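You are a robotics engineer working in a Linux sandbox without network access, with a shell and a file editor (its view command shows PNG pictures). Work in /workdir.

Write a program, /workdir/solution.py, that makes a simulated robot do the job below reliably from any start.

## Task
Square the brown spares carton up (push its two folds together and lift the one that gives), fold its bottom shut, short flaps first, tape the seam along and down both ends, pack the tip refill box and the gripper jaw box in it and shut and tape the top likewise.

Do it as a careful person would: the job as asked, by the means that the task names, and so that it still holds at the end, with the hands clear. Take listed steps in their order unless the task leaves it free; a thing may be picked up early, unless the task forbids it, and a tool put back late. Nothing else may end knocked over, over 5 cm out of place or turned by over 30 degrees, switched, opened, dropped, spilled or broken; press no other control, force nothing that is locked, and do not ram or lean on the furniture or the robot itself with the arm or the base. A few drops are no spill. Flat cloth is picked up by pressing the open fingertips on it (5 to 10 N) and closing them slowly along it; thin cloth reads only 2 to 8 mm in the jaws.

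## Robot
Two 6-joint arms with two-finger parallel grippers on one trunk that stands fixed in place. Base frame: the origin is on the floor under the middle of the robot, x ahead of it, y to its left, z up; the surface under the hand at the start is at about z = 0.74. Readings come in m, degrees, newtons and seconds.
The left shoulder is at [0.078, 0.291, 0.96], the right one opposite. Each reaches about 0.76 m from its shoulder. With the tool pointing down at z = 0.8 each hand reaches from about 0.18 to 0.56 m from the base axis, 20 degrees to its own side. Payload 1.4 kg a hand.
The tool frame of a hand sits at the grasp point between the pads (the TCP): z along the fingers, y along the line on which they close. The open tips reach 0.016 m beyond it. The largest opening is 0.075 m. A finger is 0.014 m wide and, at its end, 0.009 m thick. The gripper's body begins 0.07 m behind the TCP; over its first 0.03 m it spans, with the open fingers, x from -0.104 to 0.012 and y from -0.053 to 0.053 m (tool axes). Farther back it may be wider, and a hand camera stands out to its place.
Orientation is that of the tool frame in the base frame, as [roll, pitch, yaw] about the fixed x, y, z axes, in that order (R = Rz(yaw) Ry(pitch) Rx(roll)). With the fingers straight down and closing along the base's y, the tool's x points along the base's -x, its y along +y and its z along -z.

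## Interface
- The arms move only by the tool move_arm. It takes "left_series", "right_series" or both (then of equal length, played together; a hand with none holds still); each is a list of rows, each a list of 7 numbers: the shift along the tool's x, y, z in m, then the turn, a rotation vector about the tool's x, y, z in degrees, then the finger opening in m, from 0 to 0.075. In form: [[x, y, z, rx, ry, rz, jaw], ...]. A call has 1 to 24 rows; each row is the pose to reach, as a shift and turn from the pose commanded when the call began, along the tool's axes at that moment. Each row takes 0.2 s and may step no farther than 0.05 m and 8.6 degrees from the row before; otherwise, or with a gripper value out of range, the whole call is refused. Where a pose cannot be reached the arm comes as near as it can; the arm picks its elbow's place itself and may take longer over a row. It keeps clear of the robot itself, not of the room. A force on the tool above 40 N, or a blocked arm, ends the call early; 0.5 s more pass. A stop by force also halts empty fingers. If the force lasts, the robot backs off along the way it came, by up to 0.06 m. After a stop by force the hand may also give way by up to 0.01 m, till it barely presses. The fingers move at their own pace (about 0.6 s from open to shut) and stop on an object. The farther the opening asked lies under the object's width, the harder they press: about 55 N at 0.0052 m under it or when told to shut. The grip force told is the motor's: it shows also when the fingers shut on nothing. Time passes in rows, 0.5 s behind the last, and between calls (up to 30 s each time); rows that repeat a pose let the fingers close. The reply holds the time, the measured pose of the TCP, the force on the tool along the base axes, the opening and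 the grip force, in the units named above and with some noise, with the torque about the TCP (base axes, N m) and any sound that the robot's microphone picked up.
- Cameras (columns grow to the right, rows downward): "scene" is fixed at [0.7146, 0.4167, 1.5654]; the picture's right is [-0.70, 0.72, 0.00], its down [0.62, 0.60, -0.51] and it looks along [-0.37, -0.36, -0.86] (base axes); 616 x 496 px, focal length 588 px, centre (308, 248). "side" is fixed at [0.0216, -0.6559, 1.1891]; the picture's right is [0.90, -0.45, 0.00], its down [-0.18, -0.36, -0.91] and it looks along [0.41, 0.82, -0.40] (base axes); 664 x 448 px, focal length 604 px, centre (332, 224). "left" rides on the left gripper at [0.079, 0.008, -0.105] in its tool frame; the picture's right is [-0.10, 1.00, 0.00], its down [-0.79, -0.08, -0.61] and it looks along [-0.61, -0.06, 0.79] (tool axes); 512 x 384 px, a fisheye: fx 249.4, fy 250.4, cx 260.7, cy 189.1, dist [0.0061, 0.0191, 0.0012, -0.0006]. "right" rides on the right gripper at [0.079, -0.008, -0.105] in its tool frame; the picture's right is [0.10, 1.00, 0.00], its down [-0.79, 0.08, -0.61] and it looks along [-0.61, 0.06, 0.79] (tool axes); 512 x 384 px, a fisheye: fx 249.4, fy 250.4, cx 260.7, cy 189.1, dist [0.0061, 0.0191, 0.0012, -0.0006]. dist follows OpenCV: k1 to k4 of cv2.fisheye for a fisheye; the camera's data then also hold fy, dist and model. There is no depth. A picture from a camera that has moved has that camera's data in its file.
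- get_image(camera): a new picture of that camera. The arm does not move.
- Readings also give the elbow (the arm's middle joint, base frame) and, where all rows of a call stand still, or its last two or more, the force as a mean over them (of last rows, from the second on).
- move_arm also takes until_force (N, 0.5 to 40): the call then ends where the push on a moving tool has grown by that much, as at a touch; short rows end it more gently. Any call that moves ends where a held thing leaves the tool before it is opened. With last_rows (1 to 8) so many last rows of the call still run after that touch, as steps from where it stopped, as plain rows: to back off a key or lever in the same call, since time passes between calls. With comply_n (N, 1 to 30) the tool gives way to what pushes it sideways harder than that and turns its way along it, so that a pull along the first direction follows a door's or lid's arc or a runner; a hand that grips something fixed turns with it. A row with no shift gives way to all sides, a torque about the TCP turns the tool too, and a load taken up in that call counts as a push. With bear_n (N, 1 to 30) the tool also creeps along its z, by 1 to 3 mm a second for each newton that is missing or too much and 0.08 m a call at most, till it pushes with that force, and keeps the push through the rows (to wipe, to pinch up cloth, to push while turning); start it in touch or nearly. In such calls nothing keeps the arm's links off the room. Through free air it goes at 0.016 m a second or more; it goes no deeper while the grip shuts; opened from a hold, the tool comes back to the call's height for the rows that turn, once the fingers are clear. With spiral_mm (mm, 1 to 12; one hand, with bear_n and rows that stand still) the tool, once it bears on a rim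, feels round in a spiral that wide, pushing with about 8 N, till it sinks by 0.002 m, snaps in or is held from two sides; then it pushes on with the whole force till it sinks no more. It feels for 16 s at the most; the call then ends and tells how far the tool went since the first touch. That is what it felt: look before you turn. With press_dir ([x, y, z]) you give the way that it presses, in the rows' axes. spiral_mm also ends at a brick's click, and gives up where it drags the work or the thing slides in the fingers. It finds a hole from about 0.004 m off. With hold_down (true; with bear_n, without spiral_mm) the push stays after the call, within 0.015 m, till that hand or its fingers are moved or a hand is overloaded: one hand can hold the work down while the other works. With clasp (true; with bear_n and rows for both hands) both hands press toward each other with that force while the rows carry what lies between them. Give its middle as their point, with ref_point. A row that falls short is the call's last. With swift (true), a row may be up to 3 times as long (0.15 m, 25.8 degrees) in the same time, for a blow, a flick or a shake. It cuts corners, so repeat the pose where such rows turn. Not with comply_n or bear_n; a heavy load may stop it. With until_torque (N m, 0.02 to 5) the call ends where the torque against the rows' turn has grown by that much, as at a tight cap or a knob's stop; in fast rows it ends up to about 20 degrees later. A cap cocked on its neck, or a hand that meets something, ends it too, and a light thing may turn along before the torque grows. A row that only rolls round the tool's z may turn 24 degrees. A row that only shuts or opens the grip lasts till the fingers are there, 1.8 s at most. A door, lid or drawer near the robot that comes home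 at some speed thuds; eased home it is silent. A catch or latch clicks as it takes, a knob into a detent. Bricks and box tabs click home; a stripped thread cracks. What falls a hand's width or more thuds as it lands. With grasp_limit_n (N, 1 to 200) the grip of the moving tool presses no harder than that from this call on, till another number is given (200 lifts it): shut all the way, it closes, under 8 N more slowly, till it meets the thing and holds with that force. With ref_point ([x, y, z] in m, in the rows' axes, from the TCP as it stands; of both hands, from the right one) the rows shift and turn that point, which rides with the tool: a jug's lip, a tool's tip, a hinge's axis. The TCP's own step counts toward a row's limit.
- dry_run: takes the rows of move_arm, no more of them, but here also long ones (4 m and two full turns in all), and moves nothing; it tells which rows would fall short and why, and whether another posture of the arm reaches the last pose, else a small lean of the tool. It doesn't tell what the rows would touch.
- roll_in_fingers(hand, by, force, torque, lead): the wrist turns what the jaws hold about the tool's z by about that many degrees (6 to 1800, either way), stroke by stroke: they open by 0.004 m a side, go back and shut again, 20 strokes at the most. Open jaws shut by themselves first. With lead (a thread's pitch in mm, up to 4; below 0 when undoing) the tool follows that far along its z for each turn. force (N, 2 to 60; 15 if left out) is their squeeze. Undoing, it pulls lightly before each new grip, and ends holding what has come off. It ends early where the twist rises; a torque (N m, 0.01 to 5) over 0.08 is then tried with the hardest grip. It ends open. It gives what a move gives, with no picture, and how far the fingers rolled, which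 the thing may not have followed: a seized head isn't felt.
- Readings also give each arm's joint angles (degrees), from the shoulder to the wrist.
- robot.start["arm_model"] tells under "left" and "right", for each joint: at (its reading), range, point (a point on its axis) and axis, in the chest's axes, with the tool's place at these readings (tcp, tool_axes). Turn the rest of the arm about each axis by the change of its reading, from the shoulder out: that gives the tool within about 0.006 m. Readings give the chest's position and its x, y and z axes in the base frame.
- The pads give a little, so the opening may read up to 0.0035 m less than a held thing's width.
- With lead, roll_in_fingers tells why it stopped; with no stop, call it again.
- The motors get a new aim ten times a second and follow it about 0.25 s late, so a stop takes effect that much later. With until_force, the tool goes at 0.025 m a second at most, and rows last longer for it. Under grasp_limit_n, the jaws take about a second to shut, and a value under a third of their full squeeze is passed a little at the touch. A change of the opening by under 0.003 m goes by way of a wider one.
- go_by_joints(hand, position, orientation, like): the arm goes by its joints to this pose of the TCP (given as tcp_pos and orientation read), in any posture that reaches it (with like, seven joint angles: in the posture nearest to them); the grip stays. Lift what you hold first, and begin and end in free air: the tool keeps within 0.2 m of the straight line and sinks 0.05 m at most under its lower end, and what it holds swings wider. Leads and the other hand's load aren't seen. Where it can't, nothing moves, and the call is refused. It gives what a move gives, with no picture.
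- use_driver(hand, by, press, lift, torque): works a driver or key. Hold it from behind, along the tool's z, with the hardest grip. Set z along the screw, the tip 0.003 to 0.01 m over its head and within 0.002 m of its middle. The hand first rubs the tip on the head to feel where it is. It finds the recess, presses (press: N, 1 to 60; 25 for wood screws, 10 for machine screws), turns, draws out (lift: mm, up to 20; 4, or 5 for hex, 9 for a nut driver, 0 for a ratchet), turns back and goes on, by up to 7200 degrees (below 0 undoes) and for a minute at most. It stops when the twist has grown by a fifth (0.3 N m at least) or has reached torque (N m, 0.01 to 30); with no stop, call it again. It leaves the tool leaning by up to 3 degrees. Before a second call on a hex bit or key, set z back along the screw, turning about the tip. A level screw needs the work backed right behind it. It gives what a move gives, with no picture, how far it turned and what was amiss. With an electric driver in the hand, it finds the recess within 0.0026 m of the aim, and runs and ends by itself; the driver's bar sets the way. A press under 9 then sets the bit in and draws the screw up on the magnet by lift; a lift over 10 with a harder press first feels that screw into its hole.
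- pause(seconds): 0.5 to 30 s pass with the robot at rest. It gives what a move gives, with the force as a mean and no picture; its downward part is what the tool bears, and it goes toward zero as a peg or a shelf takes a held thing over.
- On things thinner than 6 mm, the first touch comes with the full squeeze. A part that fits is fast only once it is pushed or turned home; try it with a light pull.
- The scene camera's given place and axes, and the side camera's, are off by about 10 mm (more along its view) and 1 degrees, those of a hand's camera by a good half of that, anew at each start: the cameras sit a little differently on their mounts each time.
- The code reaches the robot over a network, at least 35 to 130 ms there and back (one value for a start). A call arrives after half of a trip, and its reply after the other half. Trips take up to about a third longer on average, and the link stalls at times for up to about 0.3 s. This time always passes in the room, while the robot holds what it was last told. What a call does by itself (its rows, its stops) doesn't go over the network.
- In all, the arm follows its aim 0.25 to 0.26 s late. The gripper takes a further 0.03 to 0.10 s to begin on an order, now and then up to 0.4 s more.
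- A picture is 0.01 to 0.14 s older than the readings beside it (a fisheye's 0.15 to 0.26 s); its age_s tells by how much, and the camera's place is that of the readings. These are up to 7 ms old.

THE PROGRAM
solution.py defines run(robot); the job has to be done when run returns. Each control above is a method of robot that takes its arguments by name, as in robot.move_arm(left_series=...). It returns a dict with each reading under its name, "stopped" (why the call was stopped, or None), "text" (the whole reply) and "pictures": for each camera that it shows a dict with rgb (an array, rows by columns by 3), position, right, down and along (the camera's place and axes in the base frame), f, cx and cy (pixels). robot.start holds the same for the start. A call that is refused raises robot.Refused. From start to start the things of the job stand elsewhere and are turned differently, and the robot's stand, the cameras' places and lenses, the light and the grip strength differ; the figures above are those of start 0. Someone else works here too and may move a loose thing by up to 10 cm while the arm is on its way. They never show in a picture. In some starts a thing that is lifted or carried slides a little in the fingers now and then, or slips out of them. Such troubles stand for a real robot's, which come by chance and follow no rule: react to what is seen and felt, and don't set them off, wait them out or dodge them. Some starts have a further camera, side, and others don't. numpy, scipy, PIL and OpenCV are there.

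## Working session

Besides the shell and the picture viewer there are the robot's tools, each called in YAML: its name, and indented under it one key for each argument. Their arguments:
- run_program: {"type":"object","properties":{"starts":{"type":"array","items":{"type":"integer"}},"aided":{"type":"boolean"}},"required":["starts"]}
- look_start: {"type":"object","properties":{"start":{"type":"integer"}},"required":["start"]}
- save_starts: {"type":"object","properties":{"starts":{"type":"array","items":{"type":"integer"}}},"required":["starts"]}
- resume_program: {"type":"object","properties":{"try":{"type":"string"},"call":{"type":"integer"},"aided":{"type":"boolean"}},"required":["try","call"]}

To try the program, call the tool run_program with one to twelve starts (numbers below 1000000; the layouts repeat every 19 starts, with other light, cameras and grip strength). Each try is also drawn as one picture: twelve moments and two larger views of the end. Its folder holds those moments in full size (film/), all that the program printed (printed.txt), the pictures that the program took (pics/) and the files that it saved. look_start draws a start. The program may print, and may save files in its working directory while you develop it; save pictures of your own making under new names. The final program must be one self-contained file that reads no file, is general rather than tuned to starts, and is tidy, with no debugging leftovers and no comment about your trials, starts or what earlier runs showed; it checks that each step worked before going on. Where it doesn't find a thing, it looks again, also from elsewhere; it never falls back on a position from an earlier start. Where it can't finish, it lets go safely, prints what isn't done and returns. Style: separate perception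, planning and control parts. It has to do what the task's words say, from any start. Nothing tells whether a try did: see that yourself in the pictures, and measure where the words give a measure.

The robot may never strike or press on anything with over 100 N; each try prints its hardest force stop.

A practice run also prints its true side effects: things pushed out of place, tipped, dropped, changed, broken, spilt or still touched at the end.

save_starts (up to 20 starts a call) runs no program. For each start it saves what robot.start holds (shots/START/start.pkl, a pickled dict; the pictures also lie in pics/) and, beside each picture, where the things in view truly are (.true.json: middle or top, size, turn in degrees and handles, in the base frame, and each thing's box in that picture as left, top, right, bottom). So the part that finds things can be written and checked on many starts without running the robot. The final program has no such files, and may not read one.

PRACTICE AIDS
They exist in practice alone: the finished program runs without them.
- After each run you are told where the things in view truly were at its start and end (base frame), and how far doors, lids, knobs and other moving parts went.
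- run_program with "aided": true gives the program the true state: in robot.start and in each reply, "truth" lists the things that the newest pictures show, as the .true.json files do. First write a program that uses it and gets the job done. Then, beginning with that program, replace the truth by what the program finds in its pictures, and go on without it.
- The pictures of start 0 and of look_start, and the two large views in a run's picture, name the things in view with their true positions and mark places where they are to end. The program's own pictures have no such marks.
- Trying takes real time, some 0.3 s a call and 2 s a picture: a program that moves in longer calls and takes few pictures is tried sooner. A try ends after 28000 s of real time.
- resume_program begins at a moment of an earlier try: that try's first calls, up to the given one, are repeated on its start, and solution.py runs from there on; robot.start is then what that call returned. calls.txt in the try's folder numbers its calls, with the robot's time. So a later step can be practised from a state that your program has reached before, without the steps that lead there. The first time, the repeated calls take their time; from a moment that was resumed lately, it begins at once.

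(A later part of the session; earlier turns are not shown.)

```bash
cd /workdir; cat build.sh; cat dev.py; wc -l s/*; cat tmp/x.py
```

```text
#!/bin/bash
# ./build.sh [dev files...] -> solution.py
cd /workdir; cat s/[a-z]_*.py "$@" > solution.py
if [ -n "$1" ]; then echo "JOB0 = $(cat s/[a-e]_*.py | wc -l)" >> solution.py; fi


# ---- DEV ----
import pickle, sys, time, glob, os, re
np.set_printoptions(precision=1, suppress=True, linewidth=200)
LOG = open('log.txt', 'w')
def where():
    f, out = sys._getframe(1), []
    while f:
        if isinstance(f.f_locals.get('self'), Workplace) and f.f_code.co_name not in ('attempt', '<lambda>', 'find_', '<listcomp>'):
            out.append(f'{f.f_code.co_name}:{f.f_lineno - JOB0}')
        f = f.f_back
    return '<'.join(out[:2])
def log(*a, loud=False):
    print(f'[{SPY.n}]', *a, file=LOG, flush=True)
    if loud: print(f'[{SPY.n}]', *a)
def mm(v): return np.round(1000 * np.asarray(v)).astype(int)
class Spy:
    def __init__(s, robot):
        s.robot, s.start, s.Refused, s.n, s.t, s.truth, s.job, s.looks = robot, robot.start, robot.Refused, 0, robot.start['t'], {}, None, 0
        s.last, s.moved = robot.start, 0
    def __getattr__(s, name):
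        def call(**kw):
            s.n += 1
            r = getattr(s.robot, name)(**kw); s.t = r.get('t', s.t)
            for t in r.get('truth', ()): s.truth[t['name'].replace('brown spares carton', 'c').strip()] = dict(t, n=s.n)
            if name != 'get_image': s.last = r; s.moved = s.n
            return r
        return call
def true_thing(thing):
    t = {k: v for k, v in SPY.truth.items() if v['n'] >= SPY.moved}
    if thing.name == CARTON:
        best = None
        if thing.angles['wall'] < 5 and 'c' in t: return thing.laid(level(t['c']['centre'], wrapped(t['c']['yaw'] + 90, 180) - 90), 2)
        for flip in (0, 1):
            nm = lambda w: FACING[w] if flip else w
            ends = dict(zip(ENDS, ('top', 'bottom') if flip else ('bottom', 'top'))); A = {}
            for w in ('left', 'right', 'back'):
                if f'c {w} wall' in t: A['wall'] = t[f'c {w} wall']['now'] if (w != 'back') != flip else 180 - t[f'c {w} wall']['now']
            names = []
            for w in ('front', 'back', 'left', 'right'):
                names.append('c' if nm(w) == 'front' else f'c {nm(w)} wall')
                for e in ENDS:
                    names.append(f'c {nm(w)} {ends[e]} flap')
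                    if names[-1] in t: A[e, w] = t[names[-1]]['now']
            c = thing.at(np.eye(4), False, A); pairs = [(T[:3, 3], t[n]['centre']) for (_, T), n in zip(c.solids(), names) if n in t]
            if len(pairs) < 4: return None
            P, Q = map(np.array, zip(*pairs)); R = Rotation.align_vectors(Q - Q.mean(0), P - P.mean(0))[0].as_matrix()
            c = c.at(pose(R, Q.mean(0) - R @ P.mean(0)))
            if best is None or apart(c.T, thing.T)[1] < apart(best.T, thing.T)[1]: best = c
        return best
    g = t.get('blue tape gun' if thing.name == GUN else thing.name)
    if g is None: return None
    if thing.name == GUN:
        a = thing.T[:3, :3] @ [-0.03, 0.09, 0]; b = np.array(g['handles'][0]) - g['centre']
        R = Rotation.align_vectors([unit(b)], [unit(a)])[0].as_matrix() @ thing.T[:3, :3]
        return thing.at(pose(R, np.array(g['centre']) - R @ [0.031, 0.147, 0]), False)
    if thing.name == LEAFLET: return thing.at(level(g['centre'], g['yaw']))
    return thing.at(level(g['centre'], yaw_of(thing.T) + wrapped(g['yaw'] - yaw_of(thing.T), 180)), False)
def tell(t):
    s = f'{mm(t.T[:3, 3])} y{yaw_of(t.T):.0f}'
    if t.name == CARTON:
        s += f" up{t.T[2, 2]:.1f} w{t.angles['wall']:.0f} " + ' '.join(','.join(f'{t.angles[e, w]:.0f}' for w in WALLS) for e in ENDS)
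    return s
class Keeper(pickle.Pickler):
    def persistent_id(s, o):
        if o is SPY: return 'SPY'
        if isinstance(o, type) and globals().get(o.__name__) is o and o.__module__ == Job.__module__: return o.__name__
class Loader(pickle.Unpickler):
    def persistent_load(s, n): return globals()[n]
def keep(name, o):
    with open(name, 'wb') as f: Keeper(f).dump(o)
_init = Picture.__init__
def init(self, *a): _init(self, *a); self.args = a
Picture.__init__ = init
_locate = locate
def locate(pictures, guesses, others, *a):
    t0 = time.process_time(); thing, verdict = _locate(pictures, guesses, others, *a); t0 = time.process_time() - t0
    true = true_thing(thing); r = LASTFIT.get(id(thing)); SPY.looks += 1; LASTFIT.clear()
    keep(f'look{SPY.looks:03d}.pkl', dict(pictures=[p.args for p in pictures], guesses=guesses, others=others, more=a, thing=thing, true=true, where=where(), truth=SPY.truth))
    s = f'L{SPY.looks} {where()} {thing.name} {verdict} ' + (f'{r.found[0]:.0f}/{r.expected[0]:.0f} s{min(99, 1000 * r.scatter):.1f} ' if r else '') + f'{t0:.0f}s {tell(thing)}'
    if true:
        true = true.at(getattr(SPY.job, 'bias', np.eye(4)) @ true.T, False)
        s += f' err {mm((thing.T - true.T)[:3, 3])} {apart(thing.T, true.T)[1]:.1f}' + (' true' + tell(true).split(' up')[1][4:] if thing.name == CARTON and true.angles['wall'] > 5 else '')
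    log(s); return thing, verdict
LASTFIT = {}; _fit = fit
def fit(*a, **k):
    r = _fit(*a, **k); LASTFIT[id(r.things[0])] = r; return r
_calibrate = calibrate
def calibrate(kin, mounts, sightings, carton):
    r = _calibrate(kin, mounts, sightings, carton); true = true_thing(r[2]); keep('calib.pkl', (mounts, sightings, carton, true))
    if true: SPY.job.bias = r[2].T @ inv(true.T)
    log('calib', ''.join(s.camera[0].upper() if s.q is None else s.camera[0] for s in sightings), *r[0].values(), *[untwist(inv(mounts[k]) @ r[1][k]) * [1e3, 1e3, 1e3, 1, 1, 1] for k in mounts], 'err', true and mm((r[2].T - true.T)[:3, 3]))
    return r
MOVES = []
_play = Rig._play
def play(self, plan, **k):
    try: _play(self, plan, **k)
    finally:
        x = [l for l in SPY.last['text'].split('\n') if not l.startswith(('left_', 'right_', 'chest', 't:', 'left joints', 'right joints', 'stop'))]
        log(' ', where(), *[f"{h[0]} e{mm(a.error())} w{1000 * a.width:.0f} F{np.round(SPY.last[h + '_ft_force']).astype(int)}" for h in plan for a in [self.arms[h]]], *x, truth_now())
        w = where().split(':')[0]
        MOVES.extend(dict(n=SPY.n, h=h, w=where(), q=a.q, aim=a.q_aim, ways=a.ways, trim=a.trim, wrench=a.wrench, load=a.load and a.load.name, F=SPY.last[h + '_ft_force'], rows=len(plan[h])) for h in plan for a in [self.arms[h]])
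        if w in globals().get('WATCH', {}):
            for cam in WATCH[w]:
                try: cv2.imwrite(f'w{SPY.n:04d}_{cam}.jpg', SPY.robot.get_image(camera=cam)['pictures'][cam]['rgb'][..., ::-1]); SPY.n += 1
                except Exception: pass
def truth_now():
    if CARTON not in SPY.job.things: return ''
    t = true_thing(SPY.job.things[CARTON].at(resting=False, angles={'wall': max(6, SPY.job.things[CARTON].angles['wall'])}))
    if t is None: return ''
    T = getattr(SPY.job, 'bias', np.eye(4)) @ t.T
    s = f"| {mm(T[:3, 3])} y{yaw_of(T):.0f} r{np.degrees(np.arctan2(T[2, 1], T[2, 2])):.0f} p{np.degrees(np.arcsin(T[2, 0])):.0f} w{t.angles['wall']:.0f} " + ','.join(f"{t.angles['upper', w]:.0f}" for w in WALLS)
    same, SPY.told = s == SPY.__dict__.get('told', ''), s
    return '' if same else s
Rig._play = play
_route = route
def route(*a, **k):
    r = _route(*a, **k)
    if r[0] > 0.005: log('route lack', a[0].name, mm(r[0]), where())
    return r
_Int = Interrupted.__init__
def Int(self, *a):
    _Int(self, *a); log('INTERRUPTED', where(), str(a[0])[:110], loud=True); SPY.ints = SPY.__dict__.get('ints', 0) + 1
    if SPY.ints > globals().get('INTS', 3): raise SystemExit
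Interrupted.__init__ = Int
_find = Workplace.find
def find_(self, *a, **k):
    r = _find(self, *a, **k); keep(f'state{SPY.n:04d}.pkl', (SPY.t, SPY.step, self)); return r
Workplace.find = find_
_attempt = Workplace.attempt
def attempt(self, step, *a):
    SPY.step += 1; SPY.job = self
    if SPY.step < SPY.first: return
    log('STEP', self.steps()[SPY.step][0], f'{SPY.t:.0f}s cpu {time.process_time():.0f}'); keep(f'state{SPY.n:04d}.pkl', (SPY.t, SPY.step, self))
    if SPY.step > globals().get('LAST', 99): raise SystemExit
    return _attempt(self, step, *a)
Workplace.attempt = attempt
_run, _Job = run, Job
def run(robot):
    global SPY
    SPY = Spy(robot); SPY.step, SPY.first = -1, 0
    if robot.start['t'] > 0:
        SPY.start = dict(robot.start)
        _, SPY.first, job = Loader(open(glob.glob(f'/workdir/runs/{RESUME[0]}*/state{RESUME[1]:04d}.pkl')[0], 'rb')).load(); SPY.n = RESUME[1]
        for arm in job.arms.values(): arm.read(robot.start)
        Job.__init__ = lambda self, robot: (self.__dict__.update(job.__dict__), globals().get('on_resume', lambda j: 0)(self))[0]
    try: _run(SPY)
    except SystemExit: pass
    keep('moves.pkl', MOVES)
    log('END', f'{SPY.t:.0f}s cpu {time.process_time():.0f}', loud=True)
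_seen_grasp = seen_grasp
def seen_grasp(picture, mount, thing, grasp):
    g = _seen_grasp(picture, mount, thing, grasp); r = list(LASTFIT.values())[-1]; SPY.looks += 1
    keep(f'look{SPY.looks:03d}.pkl', dict(pictures=[picture.args], mount=mount, thing=thing, grasp=grasp, g=g))
    log(f'L{SPY.looks}', where(), f'grasp {r.found[0]:.0f}/{r.expected[0]:.0f}', untwist(inv(g) @ grasp) * [1e3, 1e3, 1e3, 1, 1, 1]); return g
_taped_shares = taped_shares
def taped_shares(pictures, carton, others):
    r = _taped_shares(pictures, carton, others); log('tape', (100 * r).round(), loud=True); return r
_shows_inside = shows_inside
def shows_inside(picture, carton, box):
    r = _shows_inside(picture, carton, box); t = SPY.truth.get(box.name); c = true_thing(carton)
    log('inside', r, t and c and (mm(apply(inv(floor_of(c)), t['centre'])), round(wrapped(t['yaw'] - yaw_of(c.T), 180)))); return r
   108 s/a_geometry.py
   311 s/b_models.py
   478 s/c_perception.py
   386 s/d_planning.py
   219 s/e_control.py
   729 s/f_job.py
  2231 total
INTS=7
```

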